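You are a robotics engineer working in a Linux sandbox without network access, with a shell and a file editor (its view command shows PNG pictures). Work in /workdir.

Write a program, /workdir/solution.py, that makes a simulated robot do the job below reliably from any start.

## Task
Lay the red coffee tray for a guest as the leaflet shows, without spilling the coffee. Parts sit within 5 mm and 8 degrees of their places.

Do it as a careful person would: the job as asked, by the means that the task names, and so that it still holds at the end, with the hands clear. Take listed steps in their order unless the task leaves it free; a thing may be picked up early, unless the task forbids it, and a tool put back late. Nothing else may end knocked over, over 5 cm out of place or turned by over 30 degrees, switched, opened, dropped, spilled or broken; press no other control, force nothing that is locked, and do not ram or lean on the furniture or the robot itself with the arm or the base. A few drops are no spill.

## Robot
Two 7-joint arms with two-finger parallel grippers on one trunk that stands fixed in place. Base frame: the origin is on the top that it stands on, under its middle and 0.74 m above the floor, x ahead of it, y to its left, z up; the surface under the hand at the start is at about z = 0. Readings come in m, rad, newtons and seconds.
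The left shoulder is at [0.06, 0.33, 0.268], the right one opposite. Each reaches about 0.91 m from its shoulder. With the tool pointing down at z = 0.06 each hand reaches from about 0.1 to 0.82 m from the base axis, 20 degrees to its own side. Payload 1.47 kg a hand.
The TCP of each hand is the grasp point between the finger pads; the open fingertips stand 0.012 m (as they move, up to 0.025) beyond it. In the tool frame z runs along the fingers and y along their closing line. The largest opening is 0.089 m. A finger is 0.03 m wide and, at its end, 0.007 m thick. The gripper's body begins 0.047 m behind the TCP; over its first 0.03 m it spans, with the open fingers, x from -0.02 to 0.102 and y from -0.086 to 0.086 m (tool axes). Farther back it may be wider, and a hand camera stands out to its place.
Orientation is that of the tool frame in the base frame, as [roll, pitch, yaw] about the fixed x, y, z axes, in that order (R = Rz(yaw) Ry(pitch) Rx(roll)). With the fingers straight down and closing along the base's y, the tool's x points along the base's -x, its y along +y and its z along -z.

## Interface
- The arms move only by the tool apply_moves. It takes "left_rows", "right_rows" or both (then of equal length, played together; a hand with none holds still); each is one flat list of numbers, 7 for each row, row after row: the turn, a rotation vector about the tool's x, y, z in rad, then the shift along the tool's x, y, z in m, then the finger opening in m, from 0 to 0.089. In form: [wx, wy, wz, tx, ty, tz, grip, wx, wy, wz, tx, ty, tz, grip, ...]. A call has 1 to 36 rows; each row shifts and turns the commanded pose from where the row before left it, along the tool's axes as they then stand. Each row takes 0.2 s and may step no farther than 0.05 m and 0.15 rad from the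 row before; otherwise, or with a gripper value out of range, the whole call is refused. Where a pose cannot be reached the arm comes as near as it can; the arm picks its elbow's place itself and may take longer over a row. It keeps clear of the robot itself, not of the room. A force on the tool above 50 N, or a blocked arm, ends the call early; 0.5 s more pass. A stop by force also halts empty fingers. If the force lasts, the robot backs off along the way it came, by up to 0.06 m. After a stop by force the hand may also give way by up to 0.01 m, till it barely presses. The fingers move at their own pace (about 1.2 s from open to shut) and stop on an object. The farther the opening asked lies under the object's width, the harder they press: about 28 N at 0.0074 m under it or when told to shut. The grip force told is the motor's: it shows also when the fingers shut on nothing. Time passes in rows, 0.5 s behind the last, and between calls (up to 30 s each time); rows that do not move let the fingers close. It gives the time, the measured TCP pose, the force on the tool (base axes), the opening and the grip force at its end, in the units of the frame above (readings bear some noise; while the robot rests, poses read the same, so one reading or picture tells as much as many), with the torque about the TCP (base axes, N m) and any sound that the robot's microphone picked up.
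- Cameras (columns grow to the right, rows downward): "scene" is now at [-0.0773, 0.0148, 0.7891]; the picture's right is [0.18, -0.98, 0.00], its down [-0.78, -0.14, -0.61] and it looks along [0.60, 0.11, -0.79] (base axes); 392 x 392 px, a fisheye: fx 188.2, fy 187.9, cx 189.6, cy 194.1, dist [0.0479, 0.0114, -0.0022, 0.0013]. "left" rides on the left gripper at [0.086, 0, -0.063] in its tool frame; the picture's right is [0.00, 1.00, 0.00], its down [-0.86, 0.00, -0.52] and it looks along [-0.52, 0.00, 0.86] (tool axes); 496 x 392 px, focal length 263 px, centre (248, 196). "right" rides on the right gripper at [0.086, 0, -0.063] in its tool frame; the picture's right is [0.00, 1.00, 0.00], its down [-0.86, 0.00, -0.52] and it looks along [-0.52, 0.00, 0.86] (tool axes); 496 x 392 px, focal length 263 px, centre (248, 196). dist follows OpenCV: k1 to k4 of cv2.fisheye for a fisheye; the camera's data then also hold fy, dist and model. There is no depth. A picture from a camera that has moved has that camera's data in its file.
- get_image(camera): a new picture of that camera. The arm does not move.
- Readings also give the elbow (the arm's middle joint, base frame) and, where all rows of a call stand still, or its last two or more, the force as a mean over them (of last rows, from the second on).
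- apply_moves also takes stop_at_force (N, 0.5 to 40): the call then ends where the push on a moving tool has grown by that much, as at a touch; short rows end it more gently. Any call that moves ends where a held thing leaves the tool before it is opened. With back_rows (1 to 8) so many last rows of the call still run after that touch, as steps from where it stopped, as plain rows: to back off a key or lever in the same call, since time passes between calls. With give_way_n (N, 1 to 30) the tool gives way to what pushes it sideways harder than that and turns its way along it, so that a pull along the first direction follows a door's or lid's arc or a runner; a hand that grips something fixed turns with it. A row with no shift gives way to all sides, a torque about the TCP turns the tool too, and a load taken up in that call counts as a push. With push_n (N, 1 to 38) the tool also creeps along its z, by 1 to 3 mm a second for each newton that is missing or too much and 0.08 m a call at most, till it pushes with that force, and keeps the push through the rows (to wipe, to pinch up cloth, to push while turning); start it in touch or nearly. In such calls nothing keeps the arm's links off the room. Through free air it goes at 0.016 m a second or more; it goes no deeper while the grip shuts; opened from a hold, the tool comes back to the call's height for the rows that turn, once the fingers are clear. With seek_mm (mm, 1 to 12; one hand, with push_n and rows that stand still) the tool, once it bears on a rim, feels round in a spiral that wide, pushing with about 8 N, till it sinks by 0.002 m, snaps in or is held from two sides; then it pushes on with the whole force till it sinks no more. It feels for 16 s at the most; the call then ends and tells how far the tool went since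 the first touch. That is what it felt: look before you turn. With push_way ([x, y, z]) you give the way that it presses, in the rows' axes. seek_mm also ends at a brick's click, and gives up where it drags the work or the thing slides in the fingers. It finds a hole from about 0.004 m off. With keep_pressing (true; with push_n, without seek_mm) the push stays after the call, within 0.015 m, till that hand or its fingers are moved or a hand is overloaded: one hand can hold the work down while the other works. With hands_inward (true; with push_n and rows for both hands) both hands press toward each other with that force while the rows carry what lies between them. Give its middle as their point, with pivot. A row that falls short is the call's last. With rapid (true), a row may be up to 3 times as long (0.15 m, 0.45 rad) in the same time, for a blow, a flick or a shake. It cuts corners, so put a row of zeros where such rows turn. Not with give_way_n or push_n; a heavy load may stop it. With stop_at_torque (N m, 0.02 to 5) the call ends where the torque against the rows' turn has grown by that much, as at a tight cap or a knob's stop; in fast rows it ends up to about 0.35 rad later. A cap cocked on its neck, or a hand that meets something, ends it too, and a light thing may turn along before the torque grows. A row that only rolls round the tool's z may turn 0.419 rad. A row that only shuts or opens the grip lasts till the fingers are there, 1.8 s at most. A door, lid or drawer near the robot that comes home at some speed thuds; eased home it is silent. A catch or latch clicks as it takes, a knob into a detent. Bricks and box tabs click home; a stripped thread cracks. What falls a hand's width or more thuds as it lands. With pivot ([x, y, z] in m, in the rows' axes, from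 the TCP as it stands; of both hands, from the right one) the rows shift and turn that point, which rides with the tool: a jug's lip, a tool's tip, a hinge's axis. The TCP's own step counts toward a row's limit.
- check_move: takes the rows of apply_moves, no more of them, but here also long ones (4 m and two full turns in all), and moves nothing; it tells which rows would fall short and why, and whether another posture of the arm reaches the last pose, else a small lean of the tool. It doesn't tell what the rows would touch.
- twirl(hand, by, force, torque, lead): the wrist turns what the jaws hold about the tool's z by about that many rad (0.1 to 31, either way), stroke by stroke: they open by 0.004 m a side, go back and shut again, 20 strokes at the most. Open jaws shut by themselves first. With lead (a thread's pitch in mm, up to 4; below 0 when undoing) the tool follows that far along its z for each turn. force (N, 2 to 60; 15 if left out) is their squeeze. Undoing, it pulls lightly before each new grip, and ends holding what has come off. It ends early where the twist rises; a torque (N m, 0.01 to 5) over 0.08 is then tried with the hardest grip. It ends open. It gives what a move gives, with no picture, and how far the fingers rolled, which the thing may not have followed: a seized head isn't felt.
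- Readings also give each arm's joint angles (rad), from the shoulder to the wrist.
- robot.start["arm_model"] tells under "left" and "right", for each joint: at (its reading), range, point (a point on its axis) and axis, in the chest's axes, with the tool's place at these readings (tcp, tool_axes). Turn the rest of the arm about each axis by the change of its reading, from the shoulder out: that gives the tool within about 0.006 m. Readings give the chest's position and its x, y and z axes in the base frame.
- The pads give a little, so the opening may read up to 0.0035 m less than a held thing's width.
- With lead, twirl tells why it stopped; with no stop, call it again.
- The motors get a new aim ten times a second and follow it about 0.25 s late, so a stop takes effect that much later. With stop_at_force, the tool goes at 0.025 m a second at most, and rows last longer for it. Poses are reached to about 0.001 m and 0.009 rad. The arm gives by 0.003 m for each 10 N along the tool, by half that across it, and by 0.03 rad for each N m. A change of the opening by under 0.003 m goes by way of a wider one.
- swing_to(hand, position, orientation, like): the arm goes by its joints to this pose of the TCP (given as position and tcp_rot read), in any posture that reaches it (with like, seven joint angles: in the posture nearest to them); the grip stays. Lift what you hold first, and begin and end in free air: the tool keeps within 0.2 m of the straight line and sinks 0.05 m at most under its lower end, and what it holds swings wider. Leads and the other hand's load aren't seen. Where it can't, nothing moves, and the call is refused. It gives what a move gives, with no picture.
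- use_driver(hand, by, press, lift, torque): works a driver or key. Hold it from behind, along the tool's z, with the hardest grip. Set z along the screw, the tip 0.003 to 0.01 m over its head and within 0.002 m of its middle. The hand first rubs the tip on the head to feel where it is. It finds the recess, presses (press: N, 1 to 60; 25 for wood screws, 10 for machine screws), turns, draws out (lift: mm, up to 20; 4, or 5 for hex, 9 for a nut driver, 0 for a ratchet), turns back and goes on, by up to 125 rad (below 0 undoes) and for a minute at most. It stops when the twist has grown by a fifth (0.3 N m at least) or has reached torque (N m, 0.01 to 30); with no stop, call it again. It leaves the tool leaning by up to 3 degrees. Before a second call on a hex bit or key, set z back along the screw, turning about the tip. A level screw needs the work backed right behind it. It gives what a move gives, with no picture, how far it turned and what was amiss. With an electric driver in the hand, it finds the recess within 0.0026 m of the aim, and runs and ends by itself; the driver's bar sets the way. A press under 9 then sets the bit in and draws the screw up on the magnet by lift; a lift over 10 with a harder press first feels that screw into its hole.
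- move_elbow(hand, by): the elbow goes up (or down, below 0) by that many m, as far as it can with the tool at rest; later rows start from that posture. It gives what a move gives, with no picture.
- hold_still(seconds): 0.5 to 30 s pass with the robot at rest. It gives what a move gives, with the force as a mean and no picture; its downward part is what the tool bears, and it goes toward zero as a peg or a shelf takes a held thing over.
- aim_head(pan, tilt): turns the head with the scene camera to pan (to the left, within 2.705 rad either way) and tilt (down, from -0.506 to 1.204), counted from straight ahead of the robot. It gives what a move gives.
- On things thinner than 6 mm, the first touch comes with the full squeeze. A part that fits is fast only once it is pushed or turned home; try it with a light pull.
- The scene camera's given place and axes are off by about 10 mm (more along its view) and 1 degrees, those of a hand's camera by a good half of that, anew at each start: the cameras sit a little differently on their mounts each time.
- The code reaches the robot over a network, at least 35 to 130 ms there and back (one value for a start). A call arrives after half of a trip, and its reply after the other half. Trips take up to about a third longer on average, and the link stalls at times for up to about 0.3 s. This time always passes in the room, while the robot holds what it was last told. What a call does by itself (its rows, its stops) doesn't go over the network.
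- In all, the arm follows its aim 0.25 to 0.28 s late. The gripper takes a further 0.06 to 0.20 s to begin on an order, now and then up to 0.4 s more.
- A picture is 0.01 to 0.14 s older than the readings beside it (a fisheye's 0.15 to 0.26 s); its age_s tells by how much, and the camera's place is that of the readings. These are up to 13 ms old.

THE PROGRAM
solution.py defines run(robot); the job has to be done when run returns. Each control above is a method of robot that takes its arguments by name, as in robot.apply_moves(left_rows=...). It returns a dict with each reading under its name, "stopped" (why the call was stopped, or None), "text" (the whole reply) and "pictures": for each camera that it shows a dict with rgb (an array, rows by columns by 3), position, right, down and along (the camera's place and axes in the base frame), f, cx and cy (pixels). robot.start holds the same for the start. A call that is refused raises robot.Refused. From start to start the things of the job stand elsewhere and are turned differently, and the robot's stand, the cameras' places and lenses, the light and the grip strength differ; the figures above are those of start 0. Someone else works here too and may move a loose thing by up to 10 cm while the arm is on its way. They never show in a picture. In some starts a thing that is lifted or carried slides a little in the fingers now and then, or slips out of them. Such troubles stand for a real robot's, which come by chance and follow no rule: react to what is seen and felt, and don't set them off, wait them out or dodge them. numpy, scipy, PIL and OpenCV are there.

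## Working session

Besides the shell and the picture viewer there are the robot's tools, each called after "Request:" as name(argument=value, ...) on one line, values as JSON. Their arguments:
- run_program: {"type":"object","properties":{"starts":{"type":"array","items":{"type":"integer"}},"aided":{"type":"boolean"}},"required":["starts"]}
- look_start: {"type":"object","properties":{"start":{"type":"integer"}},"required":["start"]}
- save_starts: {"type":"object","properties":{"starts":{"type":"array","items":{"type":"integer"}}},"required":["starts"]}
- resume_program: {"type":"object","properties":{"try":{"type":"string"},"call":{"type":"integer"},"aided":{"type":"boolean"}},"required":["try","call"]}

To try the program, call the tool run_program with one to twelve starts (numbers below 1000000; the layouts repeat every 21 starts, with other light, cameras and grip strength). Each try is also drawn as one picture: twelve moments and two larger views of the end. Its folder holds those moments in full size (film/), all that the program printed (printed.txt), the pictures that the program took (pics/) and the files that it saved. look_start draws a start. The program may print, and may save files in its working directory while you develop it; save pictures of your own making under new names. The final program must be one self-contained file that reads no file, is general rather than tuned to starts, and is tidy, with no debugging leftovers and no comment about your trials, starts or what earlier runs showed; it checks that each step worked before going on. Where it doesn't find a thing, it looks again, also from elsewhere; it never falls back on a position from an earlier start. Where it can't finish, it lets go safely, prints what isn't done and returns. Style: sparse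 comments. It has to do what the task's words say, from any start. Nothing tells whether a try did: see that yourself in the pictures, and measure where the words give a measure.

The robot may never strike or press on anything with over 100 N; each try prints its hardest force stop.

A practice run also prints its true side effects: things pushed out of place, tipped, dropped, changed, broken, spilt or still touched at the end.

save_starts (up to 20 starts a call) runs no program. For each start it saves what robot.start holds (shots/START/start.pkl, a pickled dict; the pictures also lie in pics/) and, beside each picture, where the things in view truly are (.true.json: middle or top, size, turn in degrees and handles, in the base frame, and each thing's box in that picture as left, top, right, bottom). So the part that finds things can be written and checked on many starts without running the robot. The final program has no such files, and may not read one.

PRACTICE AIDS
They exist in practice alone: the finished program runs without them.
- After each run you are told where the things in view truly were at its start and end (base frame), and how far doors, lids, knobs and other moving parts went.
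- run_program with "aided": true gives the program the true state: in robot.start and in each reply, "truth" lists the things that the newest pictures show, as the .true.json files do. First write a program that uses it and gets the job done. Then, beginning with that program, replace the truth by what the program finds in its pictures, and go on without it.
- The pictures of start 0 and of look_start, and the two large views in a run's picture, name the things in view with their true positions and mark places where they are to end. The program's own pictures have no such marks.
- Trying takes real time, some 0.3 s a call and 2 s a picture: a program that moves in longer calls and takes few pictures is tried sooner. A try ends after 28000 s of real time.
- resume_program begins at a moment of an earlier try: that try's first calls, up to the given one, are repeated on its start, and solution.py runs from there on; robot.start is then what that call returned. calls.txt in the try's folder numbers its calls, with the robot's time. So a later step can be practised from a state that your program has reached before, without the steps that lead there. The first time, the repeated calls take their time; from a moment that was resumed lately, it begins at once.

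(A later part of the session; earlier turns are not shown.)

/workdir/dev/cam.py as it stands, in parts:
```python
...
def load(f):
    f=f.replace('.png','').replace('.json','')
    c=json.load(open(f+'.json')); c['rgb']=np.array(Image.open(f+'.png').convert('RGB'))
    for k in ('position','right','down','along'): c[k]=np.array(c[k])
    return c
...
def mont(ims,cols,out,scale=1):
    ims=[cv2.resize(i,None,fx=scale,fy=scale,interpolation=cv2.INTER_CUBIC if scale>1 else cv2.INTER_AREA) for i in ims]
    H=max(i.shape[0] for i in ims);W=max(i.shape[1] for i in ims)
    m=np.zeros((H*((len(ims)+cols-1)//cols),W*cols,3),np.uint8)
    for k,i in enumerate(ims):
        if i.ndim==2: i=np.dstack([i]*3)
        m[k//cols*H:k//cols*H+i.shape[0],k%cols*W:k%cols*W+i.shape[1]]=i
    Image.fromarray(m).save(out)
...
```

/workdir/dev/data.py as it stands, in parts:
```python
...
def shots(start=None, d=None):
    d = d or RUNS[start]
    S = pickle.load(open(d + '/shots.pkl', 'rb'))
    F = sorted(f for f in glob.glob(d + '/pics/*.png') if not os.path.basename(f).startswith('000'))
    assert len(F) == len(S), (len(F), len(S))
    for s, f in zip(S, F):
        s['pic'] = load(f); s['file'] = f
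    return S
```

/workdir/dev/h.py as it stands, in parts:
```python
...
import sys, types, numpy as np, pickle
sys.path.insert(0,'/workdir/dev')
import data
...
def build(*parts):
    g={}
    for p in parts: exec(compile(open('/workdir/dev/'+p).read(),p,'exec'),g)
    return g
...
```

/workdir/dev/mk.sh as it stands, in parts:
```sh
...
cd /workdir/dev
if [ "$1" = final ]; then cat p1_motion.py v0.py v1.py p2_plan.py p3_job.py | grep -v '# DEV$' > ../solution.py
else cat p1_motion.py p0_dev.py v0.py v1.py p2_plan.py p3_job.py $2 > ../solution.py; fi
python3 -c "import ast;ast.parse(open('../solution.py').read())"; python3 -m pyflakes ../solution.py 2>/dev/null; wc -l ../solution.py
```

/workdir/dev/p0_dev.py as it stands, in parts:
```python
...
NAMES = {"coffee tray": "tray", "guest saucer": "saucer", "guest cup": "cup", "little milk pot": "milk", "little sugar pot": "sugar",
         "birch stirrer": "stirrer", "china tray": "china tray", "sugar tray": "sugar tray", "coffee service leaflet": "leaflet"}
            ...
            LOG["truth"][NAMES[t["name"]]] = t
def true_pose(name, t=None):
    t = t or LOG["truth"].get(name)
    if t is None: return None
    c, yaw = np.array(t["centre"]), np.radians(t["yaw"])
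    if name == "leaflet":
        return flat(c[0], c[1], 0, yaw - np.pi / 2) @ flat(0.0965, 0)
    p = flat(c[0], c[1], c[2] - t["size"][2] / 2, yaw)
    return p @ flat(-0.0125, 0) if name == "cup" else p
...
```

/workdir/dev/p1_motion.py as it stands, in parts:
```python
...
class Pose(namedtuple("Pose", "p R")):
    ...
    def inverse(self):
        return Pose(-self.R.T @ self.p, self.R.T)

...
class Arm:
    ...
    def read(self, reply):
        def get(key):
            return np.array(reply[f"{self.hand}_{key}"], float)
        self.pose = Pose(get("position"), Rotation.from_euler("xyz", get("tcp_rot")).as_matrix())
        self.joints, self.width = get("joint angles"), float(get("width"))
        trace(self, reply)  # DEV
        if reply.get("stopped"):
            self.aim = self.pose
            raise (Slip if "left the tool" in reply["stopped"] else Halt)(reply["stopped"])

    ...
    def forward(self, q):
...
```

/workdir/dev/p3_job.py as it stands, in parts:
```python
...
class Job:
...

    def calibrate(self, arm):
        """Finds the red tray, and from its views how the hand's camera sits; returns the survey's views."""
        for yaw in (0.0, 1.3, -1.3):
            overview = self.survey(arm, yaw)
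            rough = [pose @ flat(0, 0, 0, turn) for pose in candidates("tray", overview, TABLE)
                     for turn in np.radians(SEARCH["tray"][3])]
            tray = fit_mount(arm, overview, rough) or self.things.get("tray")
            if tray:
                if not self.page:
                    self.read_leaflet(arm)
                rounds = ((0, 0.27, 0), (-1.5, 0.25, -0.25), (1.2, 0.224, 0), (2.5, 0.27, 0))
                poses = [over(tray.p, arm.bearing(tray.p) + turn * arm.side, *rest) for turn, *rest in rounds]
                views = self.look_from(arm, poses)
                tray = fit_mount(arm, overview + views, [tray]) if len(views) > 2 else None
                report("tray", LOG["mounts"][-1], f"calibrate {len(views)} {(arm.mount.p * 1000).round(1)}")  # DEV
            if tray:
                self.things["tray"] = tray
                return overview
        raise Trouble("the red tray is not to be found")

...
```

View /workdir/runs/015_start14/film.png

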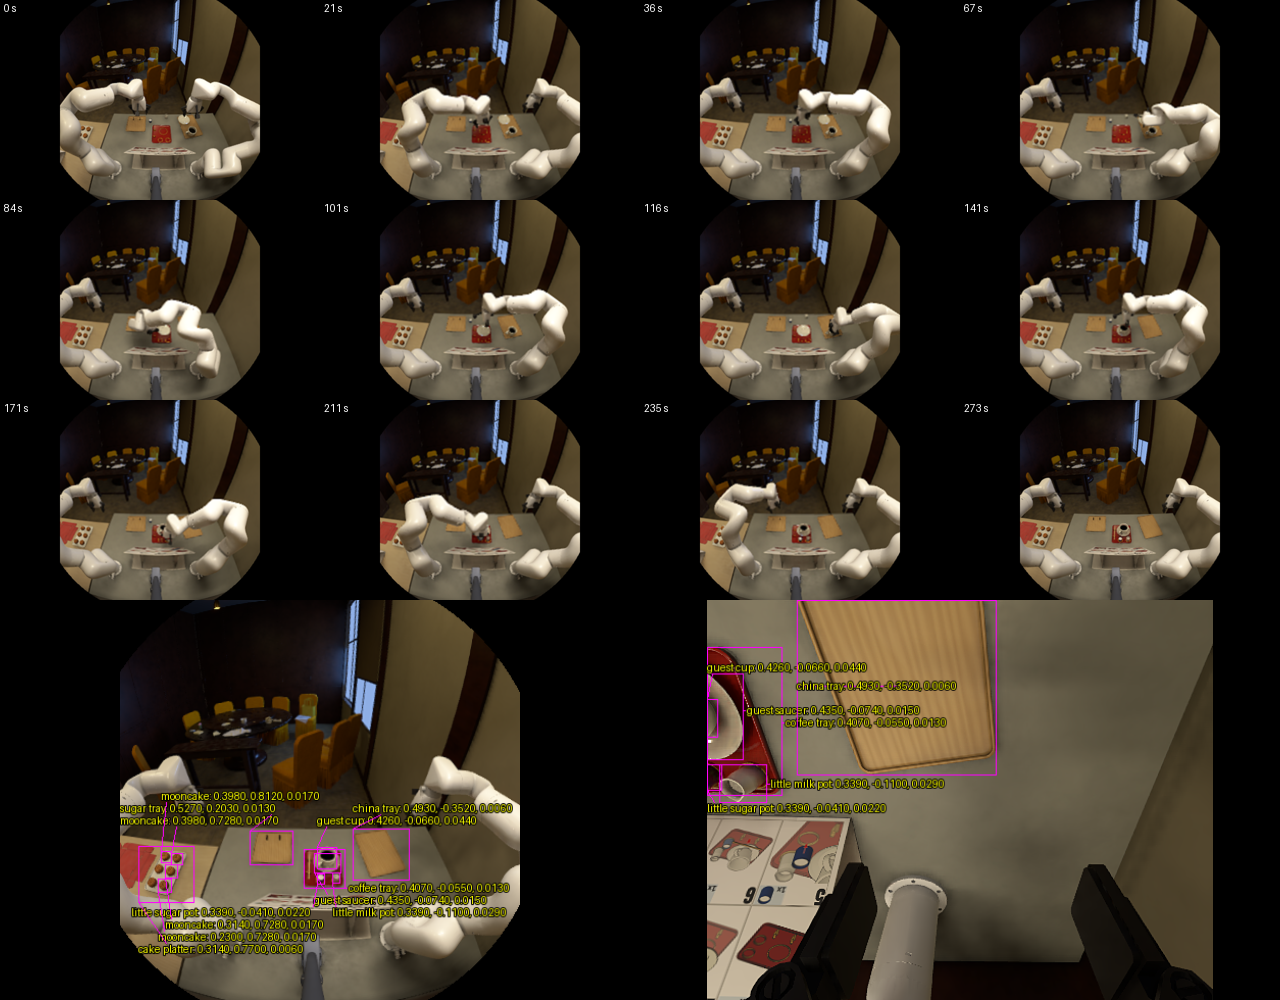

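```bash
cd /workdir; cat > dev/sumr.py <<'E'
"""compact summary of dev runs: sumr.py <run prefix>"""
import sys,glob,re,pickle,numpy as np
sys.path.insert(0,'/workdir/dev')
from h import build
g=build('p1_motion.py','p0_dev.py')
for pre in sys.argv[1:]:
  for d in sorted(glob.glob(f'/workdir/runs/{pre}*'),key=lambda d:(d.split('_start')[0],int(d.split('start')[1]))):
    try: L=open(d+'/log.txt').read().split('\n')
    except FileNotFoundError: print(d,'no log',open(d+'/printed.txt').read()[-1500:]); continue
    S=pickle.load(open(d+'/shots.pkl','rb'))
    print('==',d.split('/')[-1],'|',open(d+'/printed.txt').read().strip().replace('\n',' / ')[:900])
    print('   plans:',' '.join(f"{l.split()[1]}:{l.split()[2][0]}{l.split()[4]}" for l in L if l.startswith('plan')))
    T=S[-1]['truth']
    if T:
        tray=g['true_pose']('tray',T['tray']); s=''
        for n,pl in g['PLACES'].items():
            o=(tray@g['flat'](*pl)).inverse()@g['true_pose'](n,T[n])
            s+=f" {n} {np.hypot(*o.p[:2])*1000:.1f}/z{o.p[2]*1000:.0f}/{np.degrees(g['wrap'](o.yaw,g['PERIOD'][n])):.0f}/t{T[n]['tilt']}"
        print('   true:',s)
    for l in L:
        w=l.split()
        if not w: continue
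        m=re.search(r'seen ([\d.]+) met ([\d.]+)(?: err \[(.*?)\] (\S+))?',l)
        if m and w[0] in('locate','still','inspect','survey','calibrate'):
            seen,met=float(m[1]),float(m[2]); e=np.array(m[3].split(),float) if m[3] else np.zeros(3); ye=float(m[4] or 0)
            if w[0]=='still': odd=seen>(0.12 if w[1]=='tray' else 0.6) and (met<(0.75 if w[1]=='stirrer' else 0.36) or np.linalg.norm(e)>(2.2 if w[1]=='tray' else 4.5))
            elif w[0]=='survey': odd=np.linalg.norm(e)>5 or abs(ye)>8 or met<0.7
            else: odd=np.linalg.norm(e)>2.3 or abs(ye)>3.5 or met<0.7 or seen<0.6
            if odd: print('   ?',re.sub(' +',' ',l)[:170])
        elif w[0]=='off' and 'tilt' not in l:
            v=np.array(re.findall(r'-?[\d.]+',l.split(None,2)[2]),float)
            if 2.6<np.linalg.norm(v[:3])<20 or np.linalg.norm(v[:3])<20 and abs(v[3:]).max()>3.6: print('   ?',re.sub(' +',' ',l))
        elif 'F[' in l:
            F=np.array(re.search(r'F\[(.*?)\]',l)[1].split(),float)
            if np.linalg.norm(F)>9 or 'stopped' in l and 'put' not in w[2] or 'left the tool' in l or 'sound' in l or 'hear' in l: print('   !',re.sub(' +',' ',re.sub(r'q\[.*?\]','',l))[:260])
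E
python3 dev/sumr.py 015; tail -42 runs/015_start14/log.txt | grep -v picture | sed -e 's/  */ /g' -e 's/q\[[^]]*\]//' | cut -c1-200
```

```text
== 015_start14 | The tray is laid.
   plans: saucer:r0.25 cup:r1.12 milk:r1.02 sugar:l1.06 stirrer:l0.93
   true:  saucer 0.6/z-0/0/t0 cup 1.0/z0/0/t0 milk 1.0/z0/1/t0 sugar 0.8/z-0/-0/t0 stirrer 0.2/z0/0/t0
   ?  locate tray p[ 0.4074 -0.0552 0. ] yaw 178.9 tilt 0.0 seen 0.57 met 0.80 err [ 0.4 -0.2 0. ] -0.1 true tilt 0
 still stirrer p[0.5813 0.2052 0.0189] yaw 92.1 tilt 0.0 seen 0.90 met 0.96 err [-0.7 0.2 -0.1] 0.1 true tilt 0
 243.1 l play<feel<pick p[0.5781 0.1977 0.0395] e[-0.3 0.4 -0.8]  F[ 0.5 -0.3 0.1] w0.0197 g0.1 ([0.582, 0.205, 0.02], 92.0, 0) 
 244.5 l play<set_grip<pick p[0.5782 0.1977 0.0396] e[-0.2 0.4 -0.7]  F[-0.4 0.5 -0.5] w0.0059 g27.1 ([0.582, 0.205, 0.02], 92.0, 0) 
 245.8 l play<follow<move p[0.5773 0.1991 0.0632] e[-0.3 1.3 -0.5]  F[-0.1 0.5 0.4] w0.0059 g26.8 ([0.581, 0.207, 0.044], 92.0, 0) 
 250.2 l play<follow<carry p[0.4015 0.0135 0.064 ] e[-0.1 -1.4 0.3]  F[-1. 0.5 0. ] w0.0059 g27.1 ([0.409, 0.009, 0.044], -1.0, 1) 
 still tray p[ 0.406 -0.0553 0. ] yaw 179.0 tilt 0.0 seen 0.20 met 0.38 err [-1. -0.3 0. ] -0.0 true tilt 0
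 251.3 l play<follow<move p[0.4014 0.0151 0.0522] e[-0.2 0.2 -0.5]  F[-0.6 -0.1 0.9] w0.0059 g26.9 ([0.408, 0.011, 0.033], -1.0, 1) 
 253.9 l play<feel<put p[0.4009 0.0154 0.0402] e[-0.7 0.5 -0. ]  F[-0.5 -1.1 0.2] w0.0059 g27.0 ([0.408, 0.011, 0.021], -1.0, 1) 
 255.1 l play<set_grip<withdraw p[0.401 0.0154 0.0402] e[-0.6 0.5 -0. ]  F[-0.2 0. 0.2] w0.0138 g0.0 ([0.408, 0.011, 0.02], -1.0, 0) 
 256.4 l play<follow<move p[0.4004 0.0156 0.0626] e[-1.2 0.7 1.4]  F[-0.4 0.7 0. ] w0.0138 g0.1 ([0.408, 0.011, 0.02], -1.0, 0) 
 257.6 l play<follow<move p[0.3998 0.0165 0.1299] e[-1.8 1.6 -0.1]  F[-1.2 0. -1.1] w0.0138 g0.0 ([0.408, 0.011, 0.02], -1.0, 0) 
 259.1 l play<follow<move p[0.4009 0.0165 0.1614] e[-0.7 1.6 1.4]  F[-0.3 0.3 -0.2] w0.0888 g0.1 ([0.408, 0.011, 0.02], -1.0, 0) 
 259.8 l play<set_grip<withdraw p[0.4008 0.0164 0.1612] e[-0.8 1.5 1.2]  F[ 0.6 -0.1 0.1] w0.0888 g0.1 ([0.408, 0.011, 0.02], -1.0, 0) 
 261.3 l swing<travel<look_from p[0.4004 0.0071 0.1613] e[ 0.3 -0.2 0.3]  F[ 0.3 0.4 -0.6] w0.0888 g0.0 ([0.408, 0.011, 0.02], -1.0, 0) 
 264.7 l swing<travel<look_from p[0.411 0.0191 0.1615] e[-0.3 -0.4 0.5]  F[ 0.1 -1. 0.9] w0.0888 g0.2 ([0.408, 0.011, 0.02], -1.0, 0) 
 locate stirrer p[0.4079 0.0107 0.0187] yaw -1.2 tilt 0.0 seen 0.93 met 1.00 err [-0.1 -0.3 -0.3] -0.2 true tilt 0
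 still tray p[ 0.4071 -0.0555 0. ] yaw 178.9 tilt 0.0 seen 0.47 met 0.84 err [ 0.1 -0.5 0. ] -0.1 true tilt 0
 still cup p[ 0.4353 -0.0741 0.0093] yaw 138.6 tilt 0.0 seen 1.00 met 0.94 err [-0.1 0.1 -0.2] -0.4 true tilt 0
 still saucer p[ 0.4349 -0.0742 0.004 ] yaw -51.4 tilt 0.0 seen 0.51 met 1.00 err [-0.1 -0.2 -1. ] -0.0 true tilt 0
 still milk p[ 0.3388 -0.1096 0.0049] yaw 179.0 tilt 0.0 seen 0.46 met 1.00 err [-0.2 0.4 -0.1] -1.0 true tilt 0
 still sugar p[ 0.3388 -0.0426 0.0044] yaw -21.4 tilt 3.1 seen 1.00 met 0.98 err [-0.2 -1.6 -0.6] -0.0 true tilt 0
 off stirrer [ 0.9 -0.2 -0.3] [0.2 0. ]
 266.0 l swing<travel<look_from p[ 0.4104 -0.0464 0.1608] e[-0.1 0.4 -0.2]  F[-0.2 0.3 -0.1] w0.0888 g0.1 
 269.4 l swing<travel<look_from p[ 0.3982 -0.058 0.1609] e[ 0. -0.2 -0.1]  F[ 0.7 -0.3 0.3] w0.0888 g0.0 
 locate tray p[ 0.4074 -0.0552 0. ] yaw 178.9 tilt 0.0 seen 0.57 met 0.80 err [ 0.4 -0.2 0. ] -0.1 true tilt 0
 inspect saucer p[ 0.435 -0.0741 0.0044] yaw -51.4 tilt 0.0 seen 0.78 met 0.94 err [ 0. -0.1 -0.6] -0.0 true tilt 0
 off saucer [ 0. 0.4 -0.6] [0. 0.]
 inspect cup p[ 0.4355 -0.0738 0.0097] yaw 138.9 tilt 0.0 seen 1.00 met 0.97 err [0. 0.4 0.2] -0.1 true tilt 0
 off cup [-0.3 -0.2 0.7] [0. 0.]
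 inspect milk p[ 0.3392 -0.1095 0.0047] yaw 179.7 tilt 0.0 seen 1.00 met 0.84 err [ 0.2 0.5 -0.3] -0.3 true tilt 0
 off milk [-0.8 -0.4 -0.3] [0.8 0. ]
 inspect sugar p[ 0.3392 -0.0408 0.0047] yaw -21.4 tilt 0.0 seen 1.00 met 0.92 err [ 0.2 0.2 -0.3] -0.0 true tilt 0
 off sugar [ 0.5 -1.1 -0.3] [0. 0.]
 inspect stirrer p[0.4082 0.0108 0.019 ] yaw -1.1 tilt 0.0 seen 0.93 met 1.00 err [ 0.2 -0.2 0. ] -0.1 true tilt 0
 off stirrer [ 0.5 -0. 0. ] [-0. 0.]
 272.7 l swing<travel<park p[0.4207 0.469 0.2999] e[ 0.7 -1. -0.1]  F[-0.3 -0.3 0.2] w0.0888 g0.2 
```

Request:
run_program(starts=[2,3,7,9,11,13,18], aided=true)

```text
start 2: the program ran to its end; ended at 295 s after 181 calls; force stops 0; side effects: none; picture: runs/016_start2/film.png
truly, at the start (base frame, m): coffee tray middle [0.532, 0.069, 0.013], turned -84.0 degrees; guest saucer middle [0.51, -0.155, 0.015], turned 95.0 degrees; guest cup middle [0.399, -0.241, 0.039], turned 111.0 degrees; little milk pot middle [0.393, 0.378, 0.029], turned -88.0 degrees; little sugar pot middle [0.29, 0.113, 0.017], turned 177.0 degrees; birch stirrer middle [0.513, 0.362, 0.02], turned 110.0 degrees; china tray middle [0.474, -0.221, 0.006], turned 111.0 degrees; coffee service leaflet middle [0.157, 0.007, 0.133], turned 90.0 degrees; sugar tray middle [0.461, 0.344, 0.013], turned 110.0 degrees
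truly, at the end (base frame, m): coffee tray middle [0.532, 0.069, 0.013], turned -84.0 degrees; guest saucer middle [0.547, 0.098, 0.015], turned 141.0 degrees; guest cup middle [0.54, 0.089, 0.044], turned -124.0 degrees; little milk pot middle [0.594, 0.007, 0.029], turned -84.0 degrees; little sugar pot middle [0.528, 0.001, 0.022], turned 133.0 degrees; birch stirrer middle [0.465, 0.061, 0.02], turned -84.0 degrees; sugar tray middle [0.461, 0.344, 0.013], turned 110.0 degrees; china tray middle [0.474, -0.221, 0.006], turned 111.0 degrees
The tray is laid.

start 3: the program ran to its end; ended at 287 s after 170 calls; force stops 0; side effects: none; picture: runs/016_start3/film.png
truly, at the start (base frame, m): coffee tray middle [0.497, -0.072, 0.013], turned 92.0 degrees; guest saucer middle [0.532, -0.379, 0.016], turned -167.0 degrees; guest cup middle [0.357, -0.394, 0.039], turned -44.0 degrees; little milk pot middle [0.52, 0.296, 0.029], turned -95.0 degrees; little sugar pot middle [0.333, 0.14, 0.017], turned 75.0 degrees; birch stirrer middle [0.575, 0.255, 0.02], turned 82.0 degrees; china tray middle [0.445, -0.327, 0.006], turned 91.0 degrees; coffee service leaflet middle [0.169, -0.033, 0.133], turned 91.0 degrees; sugar tray middle [0.521, 0.263, 0.013], turned 82.0 degrees
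truly, at the end (base frame, m): coffee tray middle [0.497, -0.072, 0.013], turned 92.0 degrees; guest saucer middle [0.481, -0.1, 0.015], turned -134.0 degrees; guest cup middle [0.489, -0.093, 0.045], turned 54.0 degrees; little milk pot middle [0.438, -0.006, 0.029], turned 97.0 degrees; little sugar pot middle [0.506, -0.003, 0.022], turned 47.0 degrees; birch stirrer middle [0.563, -0.069, 0.02], turned 92.0 degrees; china tray middle [0.445, -0.328, 0.006], turned 91.0 degrees; sugar tray middle [0.521, 0.263, 0.013], turned 82.0 degrees; mooncake middle [0.398, 0.778, 0.017], turned -90.0 degrees; mooncake middle [0.314, 0.778, 0.017], turned -67.0 degrees
The tray is laid.

start 7: the program ran to its end; ended at 9 s after 3 calls; force stops 0; side effects: none; picture: runs/016_start7/film.png
truly, at the start (base frame, m): coffee tray middle [0.518, 0.105, 0.013], turned -89.0 degrees; guest saucer middle [0.565, -0.106, 0.016], turned -106.0 degrees; guest cup middle [0.38, -0.197, 0.04], turned 79.0 degrees; little milk pot middle [0.437, 0.358, 0.029], turned 88.0 degrees; little sugar pot middle [0.584, 0.298, 0.017], turned -180.0 degrees; birch stirrer middle [0.47, 0.369, 0.02], turned 94.0 degrees; china tray middle [0.476, -0.151, 0.006], turned 85.0 degrees; sugar tray middle [0.415, 0.365, 0.013], turned 94.0 degrees; coffee service leaflet middle [0.187, 0.03, 0.133], turned 93.0 degrees
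truly, at the end (base frame, m): coffee tray middle [0.518, 0.105, 0.013], turned -89.0 degrees; guest saucer middle [0.565, -0.106, 0.016], turned -106.0 degrees; guest cup middle [0.38, -0.197, 0.04], turned 79.0 degrees; little milk pot middle [0.437, 0.358, 0.029], turned 88.0 degrees; little sugar pot middle [0.584, 0.298, 0.017], turned -180.0 degrees; birch stirrer middle [0.47, 0.369, 0.02], turned 94.0 degrees; sugar tray middle [0.415, 0.365, 0.013], turned 94.0 degrees; china tray middle [0.476, -0.151, 0.006], turned 85.0 degrees
Stopped: stopped (right hand): the arm was blocked (forearm on something outside); the commanded pose is now the measured one
The right hand is not parked: stopped (right hand): the arm was blocked (forearm on something outside); the commanded pose is now the measured one
Not laid: saucer, cup, milk, sugar, stirrer.

start 9: the program ran to its end; ended at 273 s after 171 calls; force stops 0; side effects: none; picture: runs/016_start9/film.png
truly, at the start (base frame, m): coffee tray middle [0.474, -0.09, 0.013], turned 94.0 degrees; guest saucer middle [0.514, -0.413, 0.016], turned -32.0 degrees; guest cup middle [0.331, -0.376, 0.039], turned -161.0 degrees; little milk pot middle [0.604, 0.058, 0.024], turned 120.0 degrees; little sugar pot middle [0.591, 0.202, 0.017], turned -130.0 degrees; birch stirrer middle [0.484, 0.208, 0.02], turned 96.0 degrees; coffee service leaflet middle [0.191, 0.02, 0.133], turned 86.0 degrees; sugar tray middle [0.429, 0.202, 0.013], turned 96.0 degrees; china tray middle [0.449, -0.358, 0.006], turned 87.0 degrees
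truly, at the end (base frame, m): coffee tray middle [0.474, -0.09, 0.013], turned 94.0 degrees; guest saucer middle [0.459, -0.118, 0.015], turned 1.0 degrees; guest cup middle [0.465, -0.11, 0.045], turned 54.0 degrees; little milk pot middle [0.413, -0.027, 0.029], turned 96.0 degrees; little sugar pot middle [0.481, -0.022, 0.022], turned -176.0 degrees; birch stirrer middle [0.54, -0.085, 0.02], turned 94.0 degrees; china tray middle [0.449, -0.358, 0.006], turned 87.0 degrees; sugar tray middle [0.429, 0.202, 0.013], turned 96.0 degrees; mooncake middle [0.398, 0.778, 0.017], turned -90.0 degrees; mooncake middle [0.314, 0.778, 0.017], turned -67.0 degrees
The tray is laid.

start 11: the program ran to its end; ended at 345 s after 225 calls; force stops 0; side effects: none; picture: runs/016_start11/film.png
truly, at the start (base frame, m): coffee tray middle [0.525, -0.036, 0.013], turned 89.0 degrees; guest saucer middle [0.557, -0.322, 0.015], turned 136.0 degrees; guest cup middle [0.378, -0.309, 0.039], turned 91.0 degrees; little milk pot middle [0.608, 0.218, 0.024], turned -27.0 degrees; little sugar pot middle [0.545, 0.168, 0.017], turned -160.0 degrees; birch stirrer middle [0.505, 0.35, 0.02], turned 81.0 degrees; coffee service leaflet middle [0.177, -0.006, 0.133], turned 85.0 degrees; china tray middle [0.484, -0.282, 0.006], turned 81.0 degrees; sugar tray middle [0.451, 0.358, 0.013], turned 81.0 degrees
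truly, at the end (base frame, m): coffee tray middle [0.529, -0.047, 0.013], turned 90.0 degrees; guest saucer middle [0.511, -0.074, 0.015], turned 162.0 degrees; guest cup middle [0.519, -0.065, 0.044], turned 49.0 degrees; little milk pot middle [0.473, 0.022, 0.029], turned 89.0 degrees; little sugar pot middle [0.541, 0.021, 0.022], turned 170.0 degrees; birch stirrer middle [0.596, -0.048, 0.02], turned 89.0 degrees; sugar tray middle [0.452, 0.358, 0.013], turned 81.0 degrees; china tray middle [0.487, -0.283, 0.006], turned 81.0 degrees
cup: stopped in row 5 (right hand): the held thing left the tool; the commanded pose is now the measured one
milk: it is no longer where it was
The tray is laid.

start 13: the program ran to its end; ended at 327 s after 211 calls; force stops 0; side effects: none; picture: runs/016_start13/film.png
truly, at the start (base frame, m): coffee tray middle [0.484, -0.061, 0.013], turned -131.0 degrees; guest saucer middle [0.568, -0.361, 0.016], turned -126.0 degrees; guest cup middle [0.387, -0.417, 0.039], turned -96.0 degrees; little milk pot middle [0.441, 0.207, 0.029], turned 161.0 degrees; little sugar pot middle [0.62, 0.181, 0.017], turned 66.0 degrees; birch stirrer middle [0.478, 0.267, 0.02], turned 94.0 degrees; sugar tray middle [0.423, 0.263, 0.013], turned 94.0 degrees; coffee service leaflet middle [0.193, -0.016, 0.133], turned 92.0 degrees; china tray middle [0.469, -0.389, 0.006], turned 76.0 degrees
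truly, at the end (base frame, m): coffee tray middle [0.484, -0.061, 0.013], turned -131.0 degrees; guest saucer middle [0.517, -0.052, 0.015], turned -86.0 degrees; guest cup middle [0.505, -0.056, 0.044], turned -166.0 degrees; little milk pot middle [0.483, -0.149, 0.029], turned -130.0 degrees; little sugar pot middle [0.43, -0.106, 0.022], turned 38.0 degrees; birch stirrer middle [0.433, -0.018, 0.02], turned 49.0 degrees; china tray middle [0.469, -0.389, 0.006], turned 76.0 degrees; sugar tray middle [0.423, 0.263, 0.013], turned 94.0 degrees; mooncake middle [0.398, 0.778, 0.017], turned -90.0 degrees; mooncake middle [0.314, 0.778, 0.017], turned -67.0 degrees
saucer: stopped in row 12 (right hand): the held thing left the tool; the commanded pose is now the measured one
milk: it is no longer where it was
The tray is laid.

start 18: the program ran to its end; ended at 286 s after 181 calls; force stops 0; side effects: none; picture: runs/016_start18/film.png
truly, at the start (base frame, m): coffee tray middle [0.45, -0.013, 0.013], turned 166.0 degrees; guest saucer middle [0.583, -0.273, 0.016], turned -71.0 degrees; guest cup middle [0.373, -0.266, 0.039], turned 146.0 degrees; little milk pot middle [0.468, 0.463, 0.024], turned -123.0 degrees; little sugar pot middle [0.605, 0.179, 0.017], turned 2.0 degrees; birch stirrer middle [0.489, 0.237, 0.02], turned 69.0 degrees; sugar tray middle [0.438, 0.257, 0.013], turned 69.0 degrees; china tray middle [0.491, -0.255, 0.006], turned 85.0 degrees; coffee service leaflet middle [0.185, -0.04, 0.133], turned 89.0 degrees
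truly, at the end (base frame, m): coffee tray middle [0.451, -0.013, 0.013], turned 166.0 degrees; guest saucer middle [0.474, -0.036, 0.015], turned -44.0 degrees; guest cup middle [0.465, -0.027, 0.045], turned 128.0 degrees; little milk pot middle [0.371, -0.051, 0.029], turned 167.0 degrees; little sugar pot middle [0.387, 0.014, 0.022], turned -40.0 degrees; birch stirrer middle [0.467, 0.051, 0.02], turned -14.0 degrees; china tray middle [0.491, -0.255, 0.006], turned 85.0 degrees; sugar tray middle [0.437, 0.257, 0.013], turned 68.0 degrees
The tray is laid.
```

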